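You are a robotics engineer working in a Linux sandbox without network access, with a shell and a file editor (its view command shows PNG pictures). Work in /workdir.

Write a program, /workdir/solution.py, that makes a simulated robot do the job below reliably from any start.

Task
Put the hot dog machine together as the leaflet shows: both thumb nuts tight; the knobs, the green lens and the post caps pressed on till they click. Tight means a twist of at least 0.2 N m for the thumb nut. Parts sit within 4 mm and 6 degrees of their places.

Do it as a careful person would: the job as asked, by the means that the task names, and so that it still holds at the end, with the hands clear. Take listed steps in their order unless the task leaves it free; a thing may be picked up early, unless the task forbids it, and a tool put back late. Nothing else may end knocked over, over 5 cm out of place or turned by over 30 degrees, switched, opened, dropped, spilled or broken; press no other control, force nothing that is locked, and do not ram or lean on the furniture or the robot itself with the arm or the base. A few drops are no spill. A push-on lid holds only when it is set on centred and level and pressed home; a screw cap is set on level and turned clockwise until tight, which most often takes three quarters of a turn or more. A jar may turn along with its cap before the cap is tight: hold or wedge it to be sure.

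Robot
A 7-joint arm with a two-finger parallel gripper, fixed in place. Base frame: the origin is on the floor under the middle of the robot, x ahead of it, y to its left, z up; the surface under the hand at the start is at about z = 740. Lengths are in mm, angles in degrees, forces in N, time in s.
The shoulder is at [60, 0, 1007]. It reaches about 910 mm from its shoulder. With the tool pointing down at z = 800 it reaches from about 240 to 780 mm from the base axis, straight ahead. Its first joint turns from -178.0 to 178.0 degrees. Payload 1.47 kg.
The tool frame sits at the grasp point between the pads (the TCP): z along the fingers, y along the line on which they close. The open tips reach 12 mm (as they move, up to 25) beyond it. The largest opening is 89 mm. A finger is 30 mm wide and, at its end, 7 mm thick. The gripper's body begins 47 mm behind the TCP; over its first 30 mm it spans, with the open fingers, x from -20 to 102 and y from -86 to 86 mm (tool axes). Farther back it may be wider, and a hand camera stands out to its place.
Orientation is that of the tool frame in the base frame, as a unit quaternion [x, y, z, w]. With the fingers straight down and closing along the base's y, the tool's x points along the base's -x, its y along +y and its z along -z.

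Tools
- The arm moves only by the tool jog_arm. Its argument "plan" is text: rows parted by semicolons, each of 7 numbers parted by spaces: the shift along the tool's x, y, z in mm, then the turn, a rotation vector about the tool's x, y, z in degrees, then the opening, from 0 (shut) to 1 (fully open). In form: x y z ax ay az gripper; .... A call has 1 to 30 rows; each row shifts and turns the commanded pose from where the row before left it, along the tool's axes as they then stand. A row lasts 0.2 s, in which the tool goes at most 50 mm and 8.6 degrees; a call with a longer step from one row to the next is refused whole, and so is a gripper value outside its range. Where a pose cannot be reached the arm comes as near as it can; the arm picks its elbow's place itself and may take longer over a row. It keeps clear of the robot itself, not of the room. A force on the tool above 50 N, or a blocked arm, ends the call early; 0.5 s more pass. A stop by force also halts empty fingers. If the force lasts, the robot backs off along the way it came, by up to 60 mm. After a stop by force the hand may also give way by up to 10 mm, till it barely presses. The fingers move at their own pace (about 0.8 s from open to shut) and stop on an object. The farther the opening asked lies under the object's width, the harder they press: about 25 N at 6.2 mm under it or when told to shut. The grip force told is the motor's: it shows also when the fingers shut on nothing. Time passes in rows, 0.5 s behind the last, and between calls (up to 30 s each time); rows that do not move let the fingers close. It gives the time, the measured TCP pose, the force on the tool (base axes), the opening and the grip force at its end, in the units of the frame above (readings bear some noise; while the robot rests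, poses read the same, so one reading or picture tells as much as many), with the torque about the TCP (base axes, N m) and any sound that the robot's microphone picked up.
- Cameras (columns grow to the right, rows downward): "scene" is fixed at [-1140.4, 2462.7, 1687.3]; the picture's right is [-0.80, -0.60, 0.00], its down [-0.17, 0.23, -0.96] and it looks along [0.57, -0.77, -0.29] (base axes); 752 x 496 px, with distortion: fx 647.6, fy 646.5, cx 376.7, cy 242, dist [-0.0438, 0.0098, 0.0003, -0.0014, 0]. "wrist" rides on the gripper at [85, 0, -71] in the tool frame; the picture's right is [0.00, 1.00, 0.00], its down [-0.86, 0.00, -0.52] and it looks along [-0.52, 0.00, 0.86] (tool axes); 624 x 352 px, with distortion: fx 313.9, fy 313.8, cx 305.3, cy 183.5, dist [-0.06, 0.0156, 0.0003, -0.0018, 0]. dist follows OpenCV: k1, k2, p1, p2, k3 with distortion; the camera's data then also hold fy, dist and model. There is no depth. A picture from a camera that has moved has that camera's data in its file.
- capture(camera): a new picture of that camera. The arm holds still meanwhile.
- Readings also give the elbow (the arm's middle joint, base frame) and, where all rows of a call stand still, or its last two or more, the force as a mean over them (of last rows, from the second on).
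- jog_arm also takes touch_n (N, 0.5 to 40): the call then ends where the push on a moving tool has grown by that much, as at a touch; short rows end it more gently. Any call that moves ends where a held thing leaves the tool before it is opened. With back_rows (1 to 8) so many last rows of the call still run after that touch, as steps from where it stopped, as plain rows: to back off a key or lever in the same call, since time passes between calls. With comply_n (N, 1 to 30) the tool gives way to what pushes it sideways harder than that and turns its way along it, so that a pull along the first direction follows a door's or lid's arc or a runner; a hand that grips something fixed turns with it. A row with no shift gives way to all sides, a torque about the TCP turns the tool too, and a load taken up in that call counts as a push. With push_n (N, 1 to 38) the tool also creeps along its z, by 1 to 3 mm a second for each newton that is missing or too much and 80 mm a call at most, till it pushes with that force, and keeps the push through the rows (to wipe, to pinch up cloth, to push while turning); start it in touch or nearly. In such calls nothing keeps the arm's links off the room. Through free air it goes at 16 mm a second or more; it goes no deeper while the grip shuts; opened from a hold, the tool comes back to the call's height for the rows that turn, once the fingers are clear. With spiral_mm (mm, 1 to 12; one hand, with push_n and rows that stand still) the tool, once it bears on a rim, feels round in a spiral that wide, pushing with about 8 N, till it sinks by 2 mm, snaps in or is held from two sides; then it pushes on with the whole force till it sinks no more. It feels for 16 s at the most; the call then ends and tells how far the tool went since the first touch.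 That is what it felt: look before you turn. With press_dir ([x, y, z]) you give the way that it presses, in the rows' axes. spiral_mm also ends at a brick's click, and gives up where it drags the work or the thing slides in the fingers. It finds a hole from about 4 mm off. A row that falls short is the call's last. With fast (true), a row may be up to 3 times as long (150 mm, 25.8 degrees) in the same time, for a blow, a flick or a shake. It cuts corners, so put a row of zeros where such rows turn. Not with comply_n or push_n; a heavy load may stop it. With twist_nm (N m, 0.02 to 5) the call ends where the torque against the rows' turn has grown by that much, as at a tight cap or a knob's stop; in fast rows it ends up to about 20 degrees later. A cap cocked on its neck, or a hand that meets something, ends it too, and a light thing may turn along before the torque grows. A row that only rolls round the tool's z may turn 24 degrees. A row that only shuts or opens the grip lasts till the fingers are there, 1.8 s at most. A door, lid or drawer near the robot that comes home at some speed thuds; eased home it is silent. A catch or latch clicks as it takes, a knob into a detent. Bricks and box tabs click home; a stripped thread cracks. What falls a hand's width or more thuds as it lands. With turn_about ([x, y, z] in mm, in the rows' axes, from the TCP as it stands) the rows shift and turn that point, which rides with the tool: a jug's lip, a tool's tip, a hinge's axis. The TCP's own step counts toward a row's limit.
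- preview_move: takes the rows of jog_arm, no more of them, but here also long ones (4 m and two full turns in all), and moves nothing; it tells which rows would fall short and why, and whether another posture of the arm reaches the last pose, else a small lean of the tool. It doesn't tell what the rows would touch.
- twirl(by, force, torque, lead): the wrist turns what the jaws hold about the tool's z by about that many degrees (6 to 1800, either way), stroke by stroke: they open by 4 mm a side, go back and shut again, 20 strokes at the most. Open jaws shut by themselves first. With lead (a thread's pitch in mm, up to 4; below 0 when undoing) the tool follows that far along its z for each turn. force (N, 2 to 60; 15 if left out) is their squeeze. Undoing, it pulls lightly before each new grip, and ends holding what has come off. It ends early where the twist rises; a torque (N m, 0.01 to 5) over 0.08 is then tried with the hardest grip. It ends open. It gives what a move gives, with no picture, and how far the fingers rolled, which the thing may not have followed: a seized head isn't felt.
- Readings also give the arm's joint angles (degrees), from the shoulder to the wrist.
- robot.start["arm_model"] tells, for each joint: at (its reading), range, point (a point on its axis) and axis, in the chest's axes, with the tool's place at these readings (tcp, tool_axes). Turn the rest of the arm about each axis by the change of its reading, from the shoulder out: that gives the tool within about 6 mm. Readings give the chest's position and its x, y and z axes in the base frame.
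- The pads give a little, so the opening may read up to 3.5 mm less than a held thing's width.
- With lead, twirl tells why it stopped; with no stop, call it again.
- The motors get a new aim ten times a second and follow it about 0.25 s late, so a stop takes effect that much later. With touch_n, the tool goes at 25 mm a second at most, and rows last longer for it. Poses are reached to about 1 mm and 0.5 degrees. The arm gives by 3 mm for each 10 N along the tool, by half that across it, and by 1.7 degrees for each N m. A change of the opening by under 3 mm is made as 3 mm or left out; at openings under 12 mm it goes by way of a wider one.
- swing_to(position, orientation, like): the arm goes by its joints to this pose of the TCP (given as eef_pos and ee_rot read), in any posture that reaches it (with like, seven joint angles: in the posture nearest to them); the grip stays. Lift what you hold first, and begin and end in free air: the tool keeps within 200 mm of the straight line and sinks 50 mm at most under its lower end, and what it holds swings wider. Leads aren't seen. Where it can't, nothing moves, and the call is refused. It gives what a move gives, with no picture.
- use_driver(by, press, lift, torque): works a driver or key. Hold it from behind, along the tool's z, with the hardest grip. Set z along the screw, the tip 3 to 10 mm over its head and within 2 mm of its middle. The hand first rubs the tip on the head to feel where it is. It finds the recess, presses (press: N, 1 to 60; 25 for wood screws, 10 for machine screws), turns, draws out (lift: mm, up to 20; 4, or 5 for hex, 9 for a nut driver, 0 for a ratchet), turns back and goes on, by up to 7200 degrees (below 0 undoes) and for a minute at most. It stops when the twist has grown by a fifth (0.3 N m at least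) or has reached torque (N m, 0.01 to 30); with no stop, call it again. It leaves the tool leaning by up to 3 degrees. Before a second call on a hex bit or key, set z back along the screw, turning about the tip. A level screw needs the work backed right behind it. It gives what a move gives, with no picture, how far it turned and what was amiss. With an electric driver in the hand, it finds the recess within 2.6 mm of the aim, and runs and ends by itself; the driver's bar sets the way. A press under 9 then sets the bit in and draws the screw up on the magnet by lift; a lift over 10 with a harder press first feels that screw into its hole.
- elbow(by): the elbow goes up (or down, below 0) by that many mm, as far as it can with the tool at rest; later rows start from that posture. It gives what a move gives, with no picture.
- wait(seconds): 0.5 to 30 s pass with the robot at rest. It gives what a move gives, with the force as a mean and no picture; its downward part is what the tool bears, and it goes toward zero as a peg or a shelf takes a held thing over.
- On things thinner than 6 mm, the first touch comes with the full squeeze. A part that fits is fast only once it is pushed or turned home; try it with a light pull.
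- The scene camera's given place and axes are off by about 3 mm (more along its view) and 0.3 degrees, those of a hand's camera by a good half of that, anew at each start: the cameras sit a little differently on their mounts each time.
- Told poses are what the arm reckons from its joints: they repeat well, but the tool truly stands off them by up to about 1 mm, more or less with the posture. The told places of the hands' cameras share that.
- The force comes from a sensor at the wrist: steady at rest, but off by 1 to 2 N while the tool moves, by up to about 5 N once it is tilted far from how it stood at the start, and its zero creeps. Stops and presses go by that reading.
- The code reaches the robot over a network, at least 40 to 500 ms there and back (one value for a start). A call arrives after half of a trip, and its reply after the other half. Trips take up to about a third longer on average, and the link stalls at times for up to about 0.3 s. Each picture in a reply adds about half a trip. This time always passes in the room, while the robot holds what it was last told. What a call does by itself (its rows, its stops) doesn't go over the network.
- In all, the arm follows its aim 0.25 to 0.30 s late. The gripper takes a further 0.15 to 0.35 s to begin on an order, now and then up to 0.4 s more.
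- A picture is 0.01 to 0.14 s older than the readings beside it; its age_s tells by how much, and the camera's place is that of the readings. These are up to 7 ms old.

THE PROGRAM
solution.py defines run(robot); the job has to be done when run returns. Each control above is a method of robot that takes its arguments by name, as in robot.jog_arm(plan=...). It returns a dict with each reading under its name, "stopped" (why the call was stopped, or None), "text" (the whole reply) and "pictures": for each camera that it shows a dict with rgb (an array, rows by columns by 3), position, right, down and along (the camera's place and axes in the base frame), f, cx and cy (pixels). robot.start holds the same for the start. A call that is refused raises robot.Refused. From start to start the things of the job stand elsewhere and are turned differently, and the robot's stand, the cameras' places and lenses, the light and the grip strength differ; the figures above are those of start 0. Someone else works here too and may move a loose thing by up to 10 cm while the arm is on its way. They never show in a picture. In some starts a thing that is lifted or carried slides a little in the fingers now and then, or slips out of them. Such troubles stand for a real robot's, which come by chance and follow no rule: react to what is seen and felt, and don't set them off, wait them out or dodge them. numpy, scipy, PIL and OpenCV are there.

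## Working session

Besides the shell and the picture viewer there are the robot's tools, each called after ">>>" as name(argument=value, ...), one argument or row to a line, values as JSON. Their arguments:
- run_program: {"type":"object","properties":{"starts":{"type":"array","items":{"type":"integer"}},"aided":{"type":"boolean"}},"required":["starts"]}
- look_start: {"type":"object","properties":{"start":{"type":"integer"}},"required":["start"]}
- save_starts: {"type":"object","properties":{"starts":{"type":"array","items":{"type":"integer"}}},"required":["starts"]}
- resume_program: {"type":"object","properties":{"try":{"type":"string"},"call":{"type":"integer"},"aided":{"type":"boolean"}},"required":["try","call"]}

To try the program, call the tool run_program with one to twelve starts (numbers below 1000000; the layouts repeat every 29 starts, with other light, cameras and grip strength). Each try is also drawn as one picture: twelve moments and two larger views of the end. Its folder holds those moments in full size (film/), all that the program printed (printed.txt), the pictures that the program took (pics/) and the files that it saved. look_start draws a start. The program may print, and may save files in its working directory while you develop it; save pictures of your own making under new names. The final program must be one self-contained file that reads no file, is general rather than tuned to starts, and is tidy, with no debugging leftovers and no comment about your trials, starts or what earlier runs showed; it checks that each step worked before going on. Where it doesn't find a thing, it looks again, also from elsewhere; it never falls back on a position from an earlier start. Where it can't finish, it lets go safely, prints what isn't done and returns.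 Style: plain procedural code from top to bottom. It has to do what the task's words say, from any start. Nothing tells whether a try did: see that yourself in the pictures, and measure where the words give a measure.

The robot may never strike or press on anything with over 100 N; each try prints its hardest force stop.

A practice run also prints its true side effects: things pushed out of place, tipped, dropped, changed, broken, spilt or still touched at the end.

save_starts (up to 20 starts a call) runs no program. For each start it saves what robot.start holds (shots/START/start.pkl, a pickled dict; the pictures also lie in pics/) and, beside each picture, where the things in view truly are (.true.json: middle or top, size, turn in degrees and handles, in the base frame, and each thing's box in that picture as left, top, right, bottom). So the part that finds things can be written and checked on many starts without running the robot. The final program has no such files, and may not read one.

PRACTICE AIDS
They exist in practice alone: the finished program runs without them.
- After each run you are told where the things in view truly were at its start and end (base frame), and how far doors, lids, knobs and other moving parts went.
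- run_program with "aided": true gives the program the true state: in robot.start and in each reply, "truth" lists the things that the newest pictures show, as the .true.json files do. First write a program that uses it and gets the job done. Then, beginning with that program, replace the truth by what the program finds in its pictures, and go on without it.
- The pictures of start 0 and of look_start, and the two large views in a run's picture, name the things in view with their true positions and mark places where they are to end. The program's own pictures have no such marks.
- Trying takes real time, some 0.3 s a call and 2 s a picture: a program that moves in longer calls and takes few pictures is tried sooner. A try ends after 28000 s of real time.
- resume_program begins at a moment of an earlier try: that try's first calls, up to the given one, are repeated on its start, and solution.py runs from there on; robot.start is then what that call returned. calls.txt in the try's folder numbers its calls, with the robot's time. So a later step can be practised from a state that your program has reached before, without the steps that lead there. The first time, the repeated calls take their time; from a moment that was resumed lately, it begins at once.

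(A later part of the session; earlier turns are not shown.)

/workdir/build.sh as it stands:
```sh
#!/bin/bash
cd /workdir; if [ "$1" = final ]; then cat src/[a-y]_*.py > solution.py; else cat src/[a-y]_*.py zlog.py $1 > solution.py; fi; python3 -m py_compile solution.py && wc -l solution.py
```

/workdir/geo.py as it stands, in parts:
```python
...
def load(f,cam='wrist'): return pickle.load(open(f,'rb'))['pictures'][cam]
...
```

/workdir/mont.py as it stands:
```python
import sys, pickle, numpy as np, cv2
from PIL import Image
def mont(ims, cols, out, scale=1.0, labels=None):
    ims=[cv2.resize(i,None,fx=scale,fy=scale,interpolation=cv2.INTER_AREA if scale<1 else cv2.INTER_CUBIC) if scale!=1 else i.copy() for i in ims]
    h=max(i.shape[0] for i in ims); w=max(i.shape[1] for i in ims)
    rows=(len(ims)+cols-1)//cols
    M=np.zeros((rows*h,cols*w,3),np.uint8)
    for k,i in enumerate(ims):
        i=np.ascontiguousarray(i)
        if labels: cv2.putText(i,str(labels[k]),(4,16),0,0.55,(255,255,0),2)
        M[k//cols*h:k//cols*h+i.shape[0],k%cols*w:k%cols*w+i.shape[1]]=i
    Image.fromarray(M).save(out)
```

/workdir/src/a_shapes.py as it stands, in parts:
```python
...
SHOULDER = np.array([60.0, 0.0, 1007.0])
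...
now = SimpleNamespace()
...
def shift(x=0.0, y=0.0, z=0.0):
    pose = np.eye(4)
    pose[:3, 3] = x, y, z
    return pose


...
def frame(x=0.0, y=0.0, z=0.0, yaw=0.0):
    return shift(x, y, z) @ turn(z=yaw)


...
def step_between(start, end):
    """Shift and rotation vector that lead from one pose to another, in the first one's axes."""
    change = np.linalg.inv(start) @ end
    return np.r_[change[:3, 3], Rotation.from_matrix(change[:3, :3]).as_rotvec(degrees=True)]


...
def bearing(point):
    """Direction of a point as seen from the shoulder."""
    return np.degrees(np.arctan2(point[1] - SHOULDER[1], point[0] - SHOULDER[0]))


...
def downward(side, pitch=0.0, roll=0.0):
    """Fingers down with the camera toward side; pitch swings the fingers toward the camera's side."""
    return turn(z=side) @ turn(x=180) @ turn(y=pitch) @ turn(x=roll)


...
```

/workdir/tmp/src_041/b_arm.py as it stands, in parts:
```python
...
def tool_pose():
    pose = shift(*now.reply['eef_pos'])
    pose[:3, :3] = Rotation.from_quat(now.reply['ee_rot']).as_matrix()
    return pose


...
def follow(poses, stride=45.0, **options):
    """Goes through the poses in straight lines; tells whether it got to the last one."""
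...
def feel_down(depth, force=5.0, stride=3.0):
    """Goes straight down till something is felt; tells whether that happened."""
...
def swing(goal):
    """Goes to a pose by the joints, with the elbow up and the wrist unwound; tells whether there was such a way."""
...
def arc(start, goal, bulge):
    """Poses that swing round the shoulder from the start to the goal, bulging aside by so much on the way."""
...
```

```bash
cd /workdir; awk '/== cap/{p=1} p' runs/044_start225/notes.txt | cut -c1-280 | sed 's/; the commanded pose.*{/ {/' | head -44
```

```text
536 1637 == cap at [ 344. -517.  740.] cost 13.4 open 41 roll 1 -0 lean 0 0 fit_part
542 1654   fit refit cap v63 [-1.2  0.5  0.   0.   0.   0. ] q0.93
546 1660   fit refit cap v64 [ 0.3  0.7  0.   0.   0.  -0. ] q0.85
548 1664   held 24.8 F [-0.2, 0.0, -0.4]
552 1686    feel_down True [ 0.2  0.3  2.  -0.  -0.1  0.2]
557 1696    feel_down True excess 1.6
558 1696    . jog_arm {'push_n': 30}   {'heard': 'snap'} F [-2.3, -1.9, 30.4] M [-0.21, 0.12, -0.01] open 0.0
558 1698    push_down None excess 0.2
562 1708   straighten go_to [263. 194. 997.] [-94.  49. 148. 148. -25.  78.  25.] -> [35. -2.  9. 93.  0. 90. -0.]
566 1719   fit view_post post v65 [-0.1  0.1  0.   0.   0.  -0. ] q0.73
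566 1719 == cap at [ 432. -446.  740.] cost 13.4 open 41 roll 5 -4 lean 0 0 fit_part
569 1729   fit refit cap v66 [-0.3  0.3  0.   0.   0.  -0. ] q0.93
573 1736   fit refit cap v67 [ 0.1 -0.   0.   0.   0.  -0. ] q0.80
575 1740   held 24.8 F [-0.3, 0.2, -0.4]
577 1747    . jog_arm {'touch_n': 5} stopped in row 10: the arm was blocked (arm near the robot's body) {} F [-0.4, 0.0, -0.1] M [-0.01, -0.07, -0.02] open 24.8
577 1750    feel_down True [ 0.2  0.2 10.6  0.1 -0.2 -0.1]
578 1750    . jog_arm {'push_n': 10, 'spiral_mm': 3} stopped in row 1: the arm was blocked (arm near the robot's body) {} F [-0.3, 0.0, -0.1] M [-0.01, -0.06, -0.02] open 24.8
578 1751    push_down None [ 0.2  0.1 10.6  0.  -0.1 -0.1]
579 1751    . jog_arm {} stopped in row 1: the arm was blocked (arm near the robot's body) {} F [-0.3, 0.2, -0.1] M [-0.05, -0.06, -0.02] open 24.8
579 1752 !! MISHAP the arm was stopped on its way tool [ 254. -102.  973.] open 24.8
581 1753    . jog_arm {} stopped in row 1: the arm was blocked (arm near the robot's body) {} F [-0.5, -0.1, 0.0] M [0.0, -0.08, -0.02] open 24.8
582 1754    . jog_arm {} stopped in row 1: the arm was blocked (arm near the robot's body) {} F [-0.3, 0.0, -0.1] M [-0.01, -0.06, -0.02] open 24.8
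582 1756 !! MISHAP the arm was stopped on its way tool [ 254. -102.  973.] open 24.8
584 1757    . jog_arm {} stopped in row 1: the arm was blocked (arm near the robot's body) {} F [-0.4, 0.2, -0.1] M [-0.04, -0.07, -0.02] open 24.8
585 1758    . jog_arm {} stopped in row 1: the arm was blocked (arm near the robot's body) {} F [-0.4, 0.0, -0.4] M [-0.01, -0.07, -0.03] open 24.8
585 1759 !! MISHAP the arm was stopped on its way tool [ 254. -102.  973.] open 24.8
587 1760    . jog_arm {} stopped in row 1: the arm was blocked (forearm on the robot's body) {} F [-0.4, 0.1, -0.3] M [-0.02, -0.07, -0.03] open 24.8
588 1762    . jog_arm {} stopped in row 1: the arm was blocked (forearm on the robot's body) {} F [-0.2, 0.0, -0.1] M [-0.01, -0.04, -0.03] open 24.8
588 1763 !! MISHAP the arm was stopped on its way tool [ 254. -102.  973.] open 24.8
590 1764    . jog_arm {} stopped in row 1: the arm was blocked (forearm on the robot's body) {} F [-0.5, 0.2, -0.2] M [-0.04, -0.08, -0.03] open 24.8
591 1765    . jog_arm {} stopped in row 1: the arm was blocked (forearm on the robot's body) {} F [-0.6, 0.1, -0.1] M [-0.03, -0.09, -0.03] open 24.8
591 1766 !! MISHAP the arm was stopped on its way tool [ 254. -103.  974.] open 24.8
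593 1768    . jog_arm {} stopped in row 1: the arm was blocked (forearm on the robot's body) {} F [-0.5, 0.1, -0.1] M [-0.03, -0.09, -0.03] open 24.8
594 1769    . jog_arm {} stopped in row 1: the arm was blocked (forearm on the robot's body) {} F [-0.3, 0.0, -0.3] M [-0.01, -0.05, -0.03] open 24.8
594 1770 !! MISHAP the arm was stopped on its way tool [ 254. -104.  974.] open 24.8
596 1771    . jog_arm {} stopped in row 1: the arm was blocked (forearm on the robot's body) {} F [-0.5, 0.0, -0.3] M [-0.01, -0.08, -0.03] open 24.8
597 1772    . jog_arm {} stopped in row 1: the arm was blocked (forearm on the robot's body) {} F [-0.2, -0.1, -0.1] M [0.01, -0.03, -0.02] open 24.8
597 1773 !! MISHAP the arm was stopped on its way tool [ 252. -105.  975.] open 24.8
599 1775    . jog_arm {} stopped in row 1: the arm was blocked (forearm on the robot's body) {} F [-0.3, 0.0, -0.1] M [-0.01, -0.05, -0.02] open 24.8
600 1776    . jog_arm {} stopped in row 1: the arm was blocked (forearm on the robot's body) {} F [-0.5, 0.0, -0.3] M [-0.02, -0.08, -0.02] open 24.8
600 1777 !! MISHAP the arm was stopped on its way tool [ 252. -106.  975.] open 24.8
602 1778    . jog_arm {} stopped in row 1: the arm was blocked (forearm on the robot's body) {} F [-0.2, 0.2, -0.2] M [-0.03, -0.03, -0.02] open 24.8
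603 1779    . jog_arm {} stopped in row 1: the arm was blocked (forearm on the robot's body) {} F [-0.2, 0.2, -0.2] M [-0.04, -0.03, -0.02] open 24.8
603 1780 !! MISHAP the arm was stopped on its way tool [ 251. -107.  976.] open 24.8
```

View /workdir/runs/044_start225/film.png

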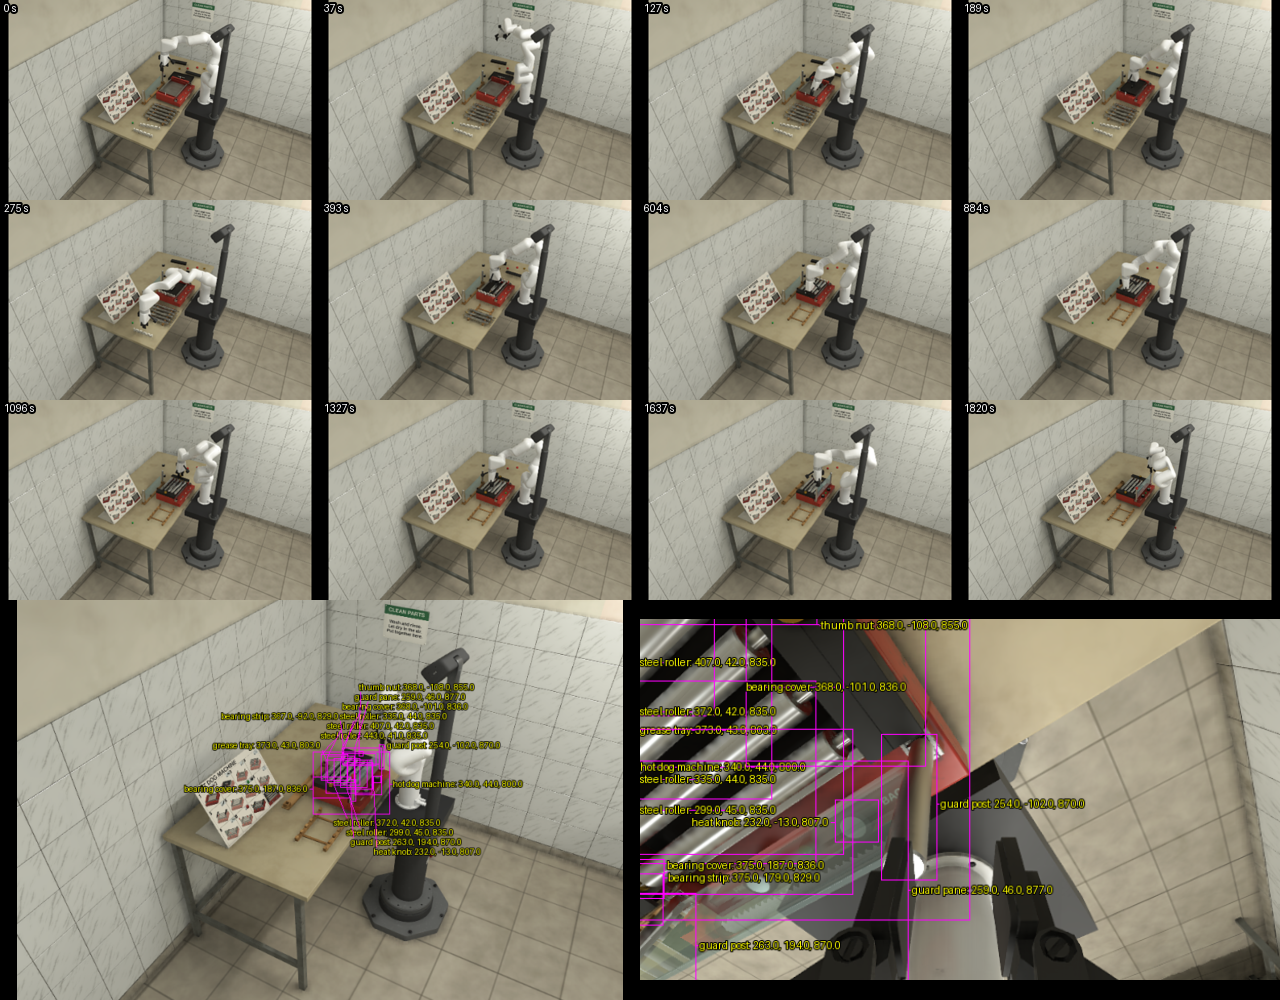

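```bash
cd /workdir && ls runs/044_start225/film | head -20; ls shots | head -40 | tr '\n' ' '; python3 - <<'E'
import cv2,glob,numpy as np,pickle
fs=sorted(glob.glob('runs/044_start225/film/*'))
ims=[cv2.imread(f) for f in fs if 'scene' in f or True]
print([i.shape for i in ims][:3],len(ims))
st=pickle.load(open(sorted(glob.glob('shots/*/start.pkl'))[0],'rb'));print(st['arm_model'])
E
grep -h "blocked" runs/0[2-4]*/notes.txt | wc -l; grep -l "blocked" runs/0[0-4]*/notes.txt
```

```text
00_0s.png
01_37s.png
02_127s.png
03_189s.png
04_275s.png
05_393s.png
06_604s.png
07_884s.png
08_1096s.png
09_1327s.png
10_1637s.png
11_1820s.png
0 1 10 11 12 13 14 15 16 17 18 19 2 20 21 22 23 24 25 26 27 28 3 4 5 6 7 8 9 [(400, 640, 3), (400, 640, 3), (400, 640, 3)] 12
{'at': [-26.91, -1.63, -0.74, 106.58, -0.04, 75.07, 152.35], 'range': [[-175.0, 175.0], [-116.0, 118.0], [-175.0, 175.0], [-3.0, 181.0], [-175.0, 175.0], [-95.0, 178.0], [-175.0, 175.0]], 'point': [[60.0, 0.0, 0.0], [60.0, 0.0, 0.0], [52.6, 3.8, 292.9], [99.0, -20.6, 294.4], [409.9, -183.4, 280.9], [409.9, -183.4, 280.9], [477.2, -218.7, 183.8]], 'axis': [[0.0, 0.0, 1.0], [0.4525, 0.8917, 0.0], [-0.0254, 0.0129, 0.9996], [0.464, 0.8858, 0.0004], [0.8559, -0.4482, -0.258], [0.4639, 0.8859, -0.0003], [-0.0006, -0.0001, -1.0]], 'slides': [False, False, False, False, False, False, False], 'tcp': [477.1, -218.7, 34.0], 'tool_axes': [[-1.0, -0.0003, 0.0006], [-0.0003, 1.0, -0.0001], [-0.0006, -0.0001, -1.0]]}
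42
runs/027_start107/notes.txt
runs/027_start108/notes.txt
runs/044_start225/notes.txt
```

```bash
cd /workdir && grep -h -B2 -A2 "blocked" runs/027_start10[78]/notes.txt | cut -c1-220; python3 - <<'E'
import cv2,glob,numpy as np,json,pickle
from mont import mont
ims=[];lab=[]
for f in ('runs/044_start225/film/10_1637s.png','runs/044_start225/film/11_1820s.png'):
    im=cv2.imread(f)[30:270,260:500,::-1];ims.append(cv2.resize(im,(720,720),interpolation=cv2.INTER_CUBIC))
mont(ims,2,'tmp/a.png',1)
for s in range(29):
    st=pickle.load(open('shots/%d/start.pkl'%s,'rb'));p=st['pictures']['scene'];print(s,np.round(p['position']),end='; ')
E
```

```text
501 1576    . jog_arm {'push_n': 10, 'spiral_mm': 3} stopped in row 8: it sank and bears again, or is held from two sides; the commanded pose i REACH [-26. -49. -12. 180.  14.  55.  61.]  row 8 (row 8: the arm would meet
501 1583    push_down None [-0.8 -0.2  2.   1.  -0.5 -0.3]
503 1584    . jog_arm {} stopped in row 3: the arm was blocked (arm near the robot's body); the commanded pose is n  {} F [-1.1, 0.5, 0.5] M [-0.11, -0.14, -0.07] open 24.7
503 1586 !! MISHAP the arm was stopped on its way tool [237. -38. 826.] open 24.7
513 1612    REFUSED swing_to it found no way there; nothing moved [  0.9 -61.9 -12.4 134.8 -11.2 106.3 119.4] [ 203.  -84. 1112.]
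--
542 1716   straighten go_to [ 227. -234.  851.] [ -3. -41. -55. 160. -42.  55.  67.] -> [-51.  -2.  -3.  93.  -0.  89.   0.]
546 1727    REFUSED swing_to it found no way there; nothing moved [-21.1 -77.  -17.3 155.7 -25.7  80.   23.8] [ 194. -193. 1052.]
549 1733    . swing_to {} the arm was blocked; the commanded pose is now the measured one  {} F [0.3, -0.6, 0.2] M [0.09, 0.03, -0.02] open 88.8
557 1778   straighten go_to [ 201. -133.  858.] [  5. -80. -52. 173. -51.  85. -68.] -> [-39.  -2.  -4.  93.   0.  90.   0.]
558 1784    REFUSED swing_to it found no way there; nothing moved [ -9.3 -46.5 -46.8 176.1 -63.5  31.1  42. ] [ 288. -182.  845.]
0 [-1140.  2463.  1687.]; 1 [ 400. -500. 1462.]; 2 [-2443.  2358.  2291.]; 3 [-1024.  2605.  2050.]; 4 [-2816.  2406.  2024.]; 5 [1031. 2181. 1914.]; 6 [-504. 2420. 2001.]; 7 [-665. 2404. 2099.]; 8 [-149. 1755. 2288.]; 9 [-464. 2288. 2342.]; 10 [ 400. -650. 1462.]; 11 [-412. 2060. 1794.]; 12 [-539. 1954. 2105.]; 13 [-1609.  2439.  2204.]; 14 [-1754.  2448.  2091.]; 15 [-724. 2509. 1840.]; 16 [-1860.   990.  2152.]; 17 [ 220. -500. 1462.]; 18 [  50. -650. 1302.]; 19 [ 158. 1626. 1730.]; 20 [-384. 1966. 1670.]; 21 [-413. 1744. 2345.]; 22 [-256. 1848. 2039.]; 23 [-374. 2120. 2051.]; 24 [-461. 2132. 2120.]; 25 [-1626.  2399.  2250.]; 26 [-1586.  2356.  2053.]; 27 [-1427.  2349.  2332.]; 28 [-1662.  2463.  1985.]; 
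```

View /workdir/tmp/a.png

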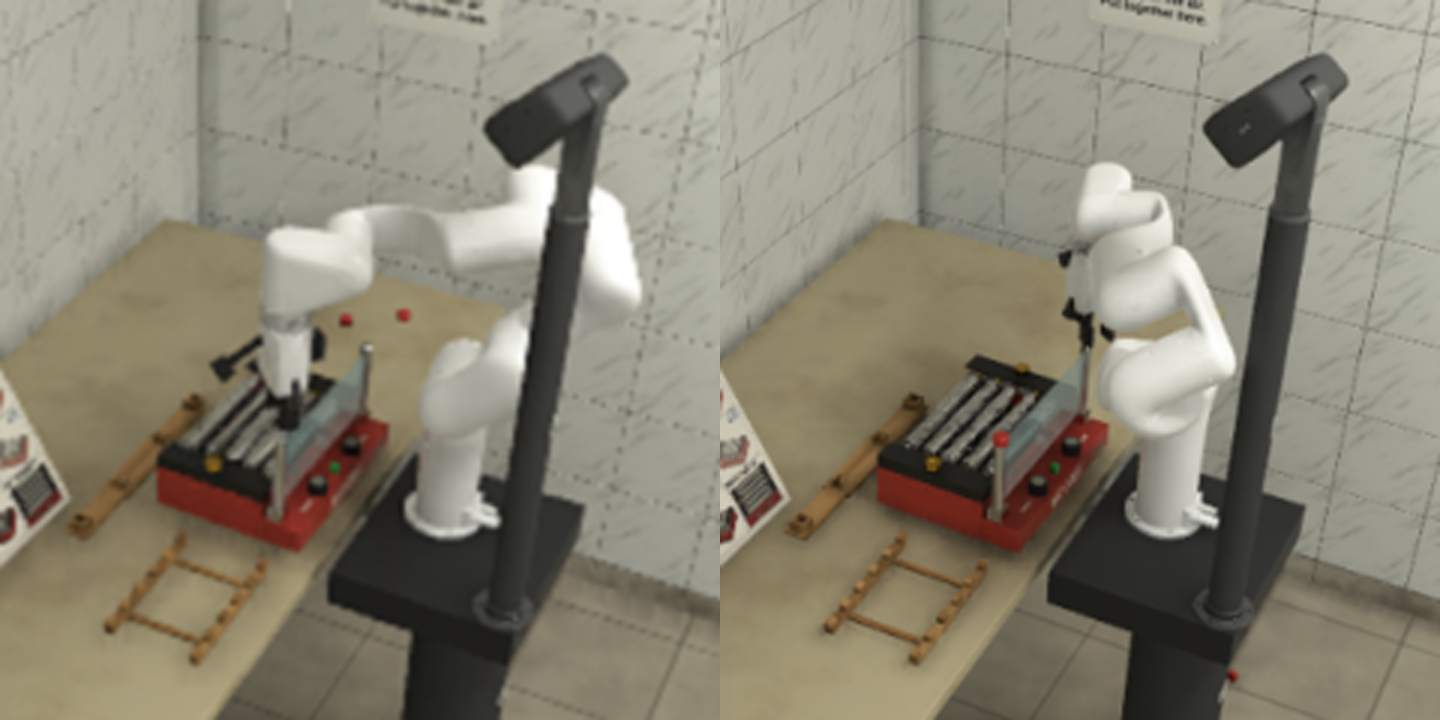

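```bash
cd /workdir && export OMP_NUM_THREADS=1 && cat > t71.py <<'E'
from dev import *
MX,MY,MR=[float(a) for a in sys.argv[1:4]]
ims=[]
for s in (0,5,16,19,8,4):
    st=pickle.load(open('shots/%d/start.pkl'%s,'rb'));p=st['pictures']['scene']
    R=np.array([p['right'],p['down'],p['along']]);K=np.array([[p['f'],0,p['cx']],[0,p.get('fy',p['f']),p['cy']],[0,0,1]])
    def pr(P): return cv2.projectPoints(np.array(P,float),cv2.Rodrigues(R)[0],-R@np.array(p['position']),K,np.array(p.get('dist',[0]*5),float))[0][:,0]
    c=pr([[0,50,1100]])[0];d=np.linalg.norm(np.array(p['position'])-[0,50,1100]);h=int(560*p['f']/d);sc=700/(2*h)
    M=np.array([[sc,0,350-sc*c[0]],[0,sc,350-sc*c[1]]]);im=cv2.warpAffine(np.asarray(p['rgb']),M,(700,700),flags=cv2.INTER_CUBIC)
    a=np.linspace(0,6.28,24)
    for z in (740,900,1100,1300):
        for u in pr(np.c_[MX+MR*np.cos(a),MY+MR*np.sin(a),0*a+z]): cv2.circle(im,tuple((M@np.r_[u,1]).astype(int).tolist()),1,(255,255,0),-1)
    for u in pr([[60,0,z] for z in range(740,1010,20)]): cv2.circle(im,tuple((M@np.r_[u,1]).astype(int).tolist()),1,(255,0,0),-1)
    ims.append(im)
mont(ims,3,'tmp/a.png',1)
E
python3 t71.py -100 130 25
```

```text
(no output)
```

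View /workdir/tmp/a.png

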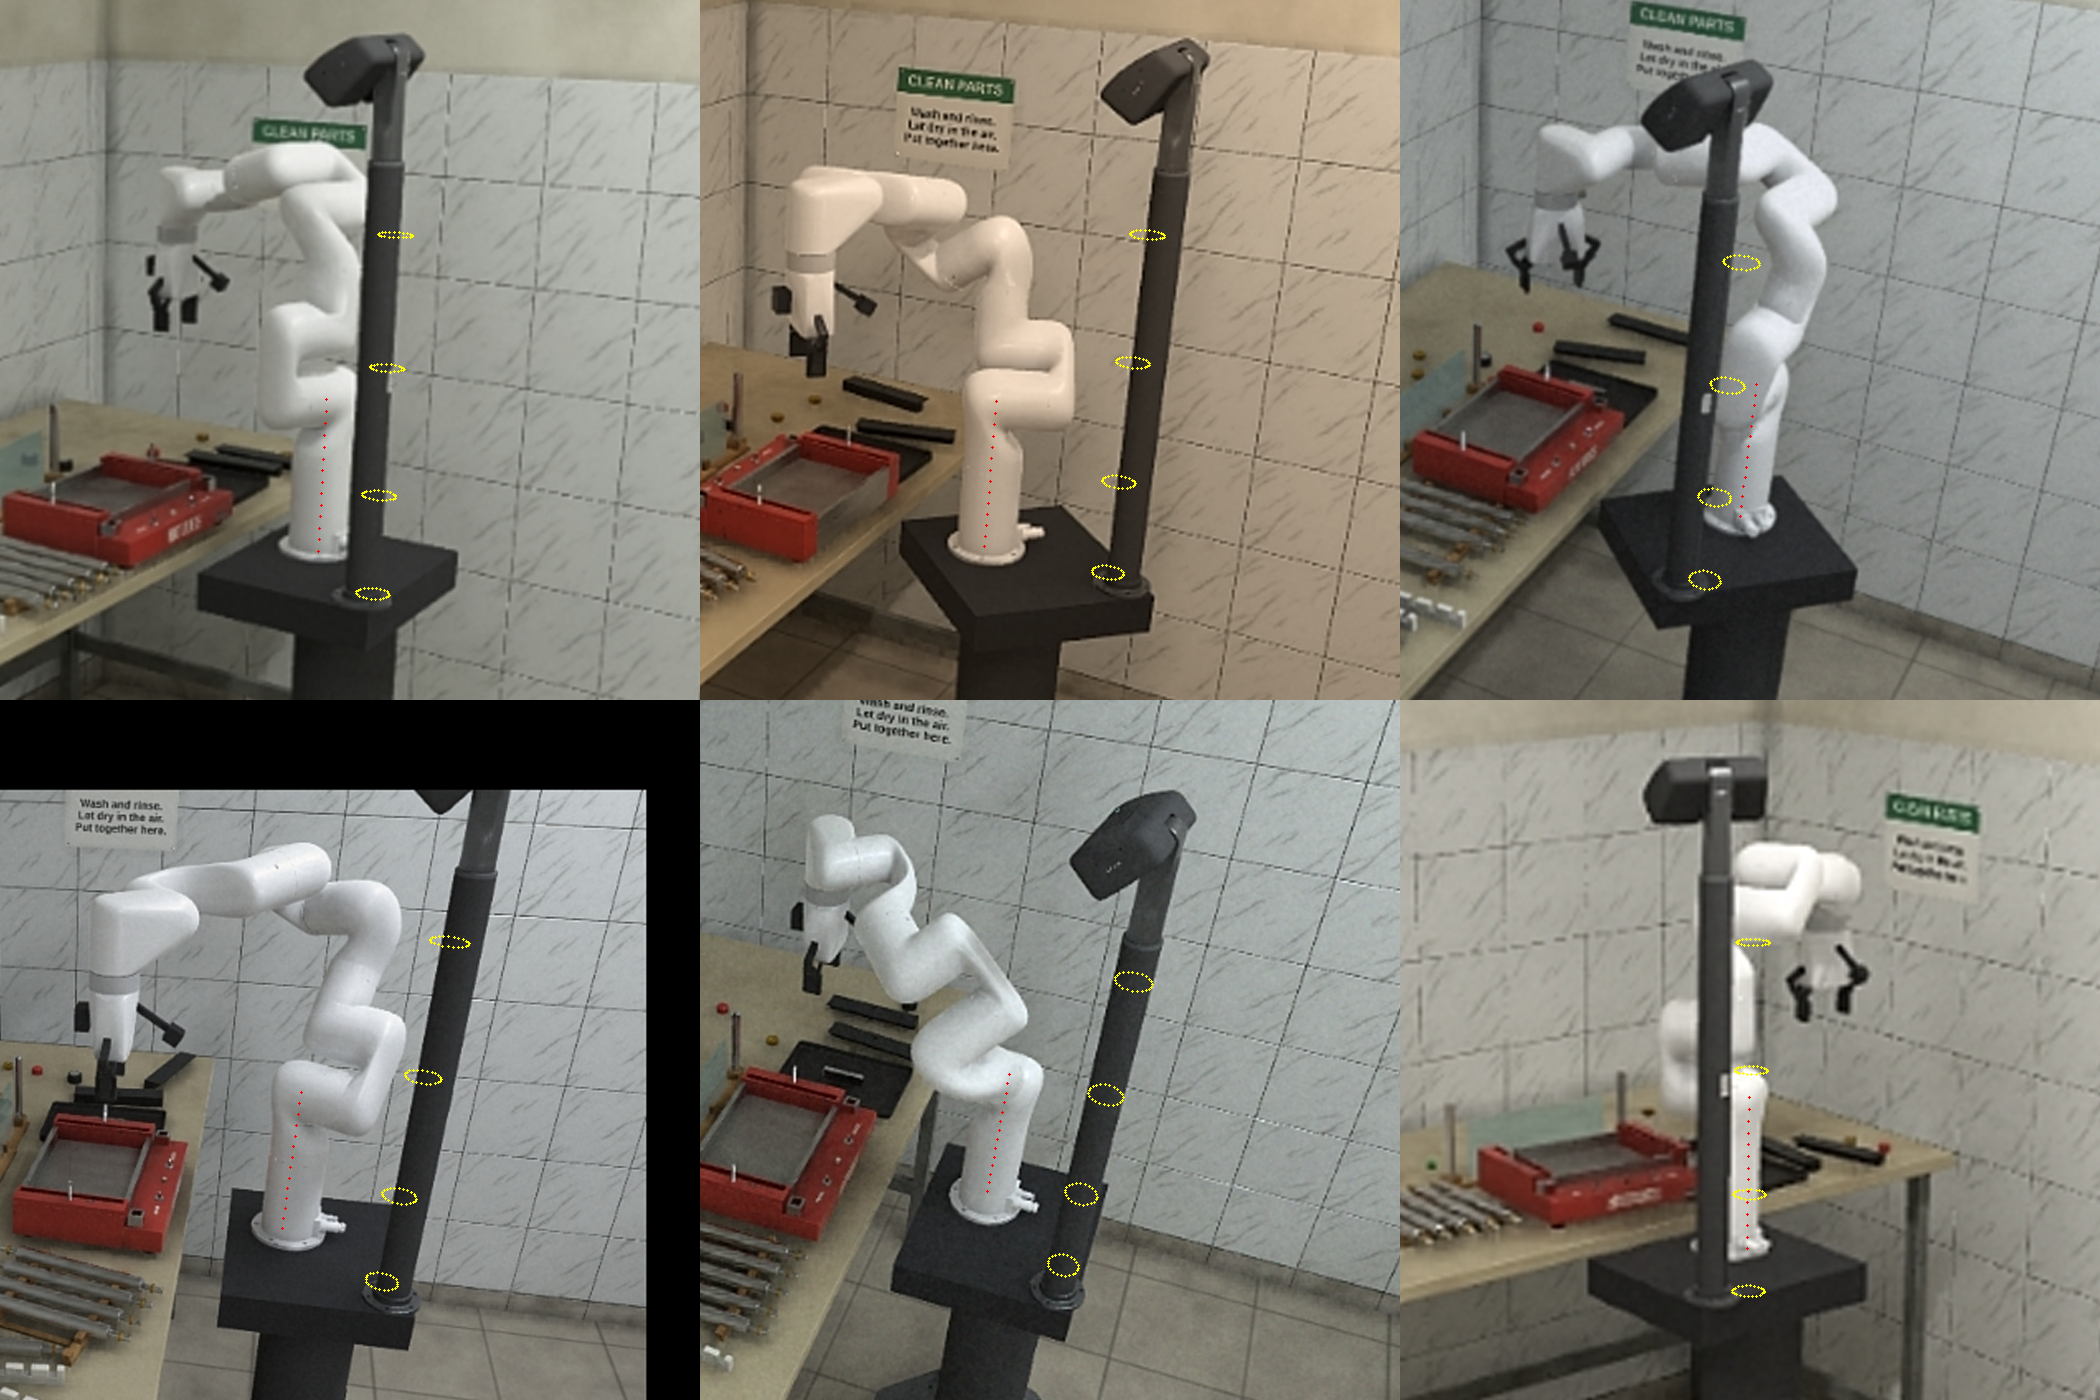

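```bash
cd /workdir && cat > tmp/mast_extra.py <<'E'
def run(robot):
    now.robot, now.reply, now.grip, now.clicked, now.chance = robot, robot.start, 25, False, np.random.default_rng(0)
    now.aim, now.held, now.target, now.daring = tool_pose(), None, None, 0
    now.things=[];out=open('mast.txt','w')
    def P(r,b,z): return frame(*SHOULDER[:2],z,b)@shift(r)@downward(0)
    def st(): return 'j%s e%s %s'%(np.round(now.reply['joint angles']).astype(int),np.round(now.reply['elbow']).astype(int),(now.reply['stopped'] or '')[:70]+(' REACH' if 'out of reach' in now.reply['text'] else ''))
    def say(*a): print(*a,file=out,flush=True)
    def elbow(by):
        try: now.reply=robot.elbow(by=by);say('    elbow',by,st(),np.round(step_between(now.aim,tool_pose()),1))
        except robot.Refused as e: say('    elbow refused',str(e)[:100])
    for mode in ('plain','radial','radial+elbow'):
      for r,b in ((219,-28),(219,-45),(245,-35),(200,-15)):
        for b0 in (-55,15):
            if not swing(P(560,b0,1000)): say('no swing')
            follow([P(560,b0,960)])
            if mode=='plain': follow(arc(now.aim,P(r,b,1000),0),24)
            else:
                follow(arc(now.aim,P(340,b,1000),0),24)
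                if 'elbow' in mode: say('    via',st());elbow(200)
                follow([P(r,b,1000)],24)
            say(mode,r,b,'from',b0,st())
            feel_down(40,5,2)
            if now.reply['stopped'] or 'out of reach' in now.reply['text']:
                say('    down',st(),now.aim[:3,3].round());elbow(-30)
                follow([shift(z=20)@now.aim],10);say('    up',st())
            for k in range(4):
                if follow([P(400,bearing(now.aim[:3,3]),1010)],24): break
                say('    out',st(),now.aim[:3,3].round())
E
./build.sh tmp/mast_extra.py
```

```text
1777 solution.py
```

>>> run_program(
  starts=[225],
  aided=true,
)

```text
start 225: the program ran to its end; ended at 483 s after 147 calls; force stops 0; side effects: none; picture: runs/045_start225/film.png
truly, at the start (base frame, mm): hot dog machine middle [339.0, 44.0, 800.0], turned -92.0 degrees; grease tray middle [411.0, -229.0, 753.0], turned 2.0 degrees; steel roller middle [319.0, 466.0, 764.0], turned 2.0 degrees; steel roller middle [320.0, 424.0, 764.0], turned 2.0 degrees; steel roller middle [321.0, 380.0, 764.0], turned 2.0 degrees; steel roller middle [323.0, 334.0, 764.0], turned 2.0 degrees; steel roller middle [324.0, 290.0, 764.0], turned 2.0 degrees; bearing strip middle [330.0, 558.0, 754.0], turned -77.0 degrees; bearing cover middle [321.0, -362.0, 751.0], turned -91.0 degrees; guard post middle [544.0, 313.0, 823.0], turned 90.0 degrees; bearing strip middle [344.0, 651.0, 754.0], turned 92.0 degrees; bearing cover middle [576.0, -514.0, 751.0], turned 95.0 degrees; guard post middle [546.0, -61.0, 823.0], turned -90.0 degrees; guard pane middle [548.0, 126.0, 804.0], turned -90.0 degrees; thumb nut middle [265.0, -530.0, 747.0], turned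 139.0 degrees; heat knob middle [704.0, -372.0, 750.0], turned -38.0 degrees
truly, at the end (base frame, mm): hot dog machine middle [339.0, 44.0, 800.0], turned -92.0 degrees; grease tray middle [411.0, -229.0, 753.0], turned 2.0 degrees; steel roller middle [319.0, 466.0, 764.0], turned 2.0 degrees; steel roller middle [320.0, 424.0, 764.0], turned 2.0 degrees; steel roller middle [321.0, 380.0, 764.0], turned 2.0 degrees; steel roller middle [323.0, 334.0, 764.0], turned 2.0 degrees; steel roller middle [324.0, 290.0, 764.0], turned 2.0 degrees; bearing strip middle [330.0, 558.0, 754.0], turned -77.0 degrees; bearing cover middle [321.0, -362.0, 751.0], turned -91.0 degrees; guard post middle [544.0, 313.0, 823.0], turned 90.0 degrees; bearing strip middle [344.0, 651.0, 754.0], turned 92.0 degrees; bearing cover middle [576.0, -514.0, 751.0], turned 95.0 degrees; guard post middle [546.0, -61.0, 823.0], turned -90.0 degrees; guard pane middle [548.0, 126.0, 804.0], turned -90.0 degrees; heat knob middle [704.0, -372.0, 750.0], turned -38.0 degrees; post cap middle [432.0, -446.0, 748.0], turned -140.0 degrees
```

```bash
cd /workdir; cat runs/045_start225/mast.txt | tr -s ' '
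```

```text
plain 219 -28 from -55 j[-20 -55 -6 153 -5 82 6] e[-140 65 1217] 
plain 219 -28 from 15 j[-19 -55 -7 153 -5 82 6] e[-140 62 1219] 
plain 219 -45 from -55 j[-20 -58 -17 152 -14 84 17] e[-152 61 1207] 
plain 219 -45 from 15 j[-19 -58 -18 152 -15 84 18] e[-154 58 1206] 
plain 245 -35 from -55 j[-21 -49 -11 150 -8 79 9] e[-119 57 1238] 
plain 245 -35 from 15 j[-21 -49 -10 150 -8 79 9] e[-118 58 1239] 
plain 200 -15 from -55 j[-17 -59 1 155 1 84 -1] e[-155 67 1201] 
plain 200 -15 from 15 j[ -9 -59 -4 155 -3 85 4] e[-163 30 1202] 
radial 219 -28 from -55 j[-19 -54 -7 153 -5 82 6] e[-139 61 1219] 
radial 219 -28 from 15 j[-19 -55 -6 153 -5 82 6] e[-140 63 1218] 
radial 219 -45 from -55 j[-20 -58 -17 152 -14 84 17] e[-151 63 1207] 
radial 219 -45 from 15 j[-20 -58 -17 152 -14 84 17] e[-152 61 1207] 
radial 245 -35 from -55 j[-21 -49 -10 150 -8 79 9] e[-119 57 1238] 
radial 245 -35 from 15 j[-21 -49 -10 150 -8 79 8] e[-117 59 1239] 
radial 200 -15 from -55 j[-19 -59 2 155 2 85 -3] e[-153 75 1201] 
radial 200 -15 from 15 j[-13 -59 -2 155 -1 84 2] e[-160 48 1202] 
 via j[-30 -27 2 137 1 69 0] e[ -13 44 1292] 
 elbow 200 j[-30 -27 2 137 1 69 0] e[ -13 44 1292] REACH [ 0.5 0.1 0.4 -0.1 0.3 0.2]
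radial+elbow 219 -28 from -55 j[-19 -55 -6 153 -6 82 7] e[-141 62 1218] 
 via j[-20 -27 -7 137 -3 70 3] e[ -24 22 1292] 
 elbow 200 j[-19 -27 -7 137 -4 70 3] e[ -23 22 1292] REACH [ 0.3 -0.2 0.1 0. 0.1 -0.3]
radial+elbow 219 -28 from 15 j[-19 -55 -6 153 -5 82 6] e[-141 63 1217] 
 via j[-40 -27 -4 137 -2 70 2] e[ -8 52 1292] 
 elbow 200 j[-40 -27 -4 137 -2 70 2] e[ -7 52 1292] REACH [ 0.6 0.2 -1.9 0. 0.1 -0.1]
radial+elbow 219 -45 from -55 j[-20 -57 -17 152 -14 84 17] e[-152 61 1207] 
 via j[-28 -28 -14 137 -7 70 7] e[ -26 32 1290] 
 elbow 200 j[-28 -28 -14 137 -7 70 7] e[ -26 32 1290] REACH [-0.3 -0.4 -0.5 -0.2 0.1 0. ]
radial+elbow 219 -45 from 15 j[-20 -57 -17 152 -14 84 17] e[-152 62 1207] 
 via j[-33 -27 -2 137 -1 70 1] e[ -12 45 1292] 
 elbow 200 j[-33 -27 -2 137 -1 70 1] e[ -12 45 1292] REACH [ 0.4 0.1 -0.9 -0. 0.3 -0.1]
radial+elbow 245 -35 from -55 j[-20 -49 -11 150 -8 79 9] e[-119 57 1238] 
 via j[-19 -28 -14 137 -7 70 6] e[ -29 18 1290] 
 elbow 200 j[-19 -28 -14 137 -7 70 6] e[ -29 18 1291] REACH [ 0.5 -0.6 -0.6 0. 0.1 0. ]
radial+elbow 245 -35 from 15 j[-21 -49 -10 150 -8 78 9] e[-118 59 1238] 
 via j[-24 -27 8 137 4 70 -3] e[ -16 42 1292] 
 elbow 200 j[-24 -27 8 137 4 70 -3] e[ -16 42 1292] REACH [ 0.8 -0.4 -1.4 -0.1 0.2 -0.1]
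radial+elbow 200 -15 from -55 j[-19 -60 3 155 2 84 -3] e[-153 75 1201] 
 via j[ -8 -27 -6 137 -3 70 3] e[ -25 7 1292] 
 elbow 200 j[ -8 -27 -6 137 -3 70 3] e[ -25 7 1292] REACH [ 0.5 0.2 -0.2 -0.2 0. 0.1]
radial+elbow 200 -15 from 15 j[-10 -59 -4 155 -3 84 4] e[-163 34 1202] 
```

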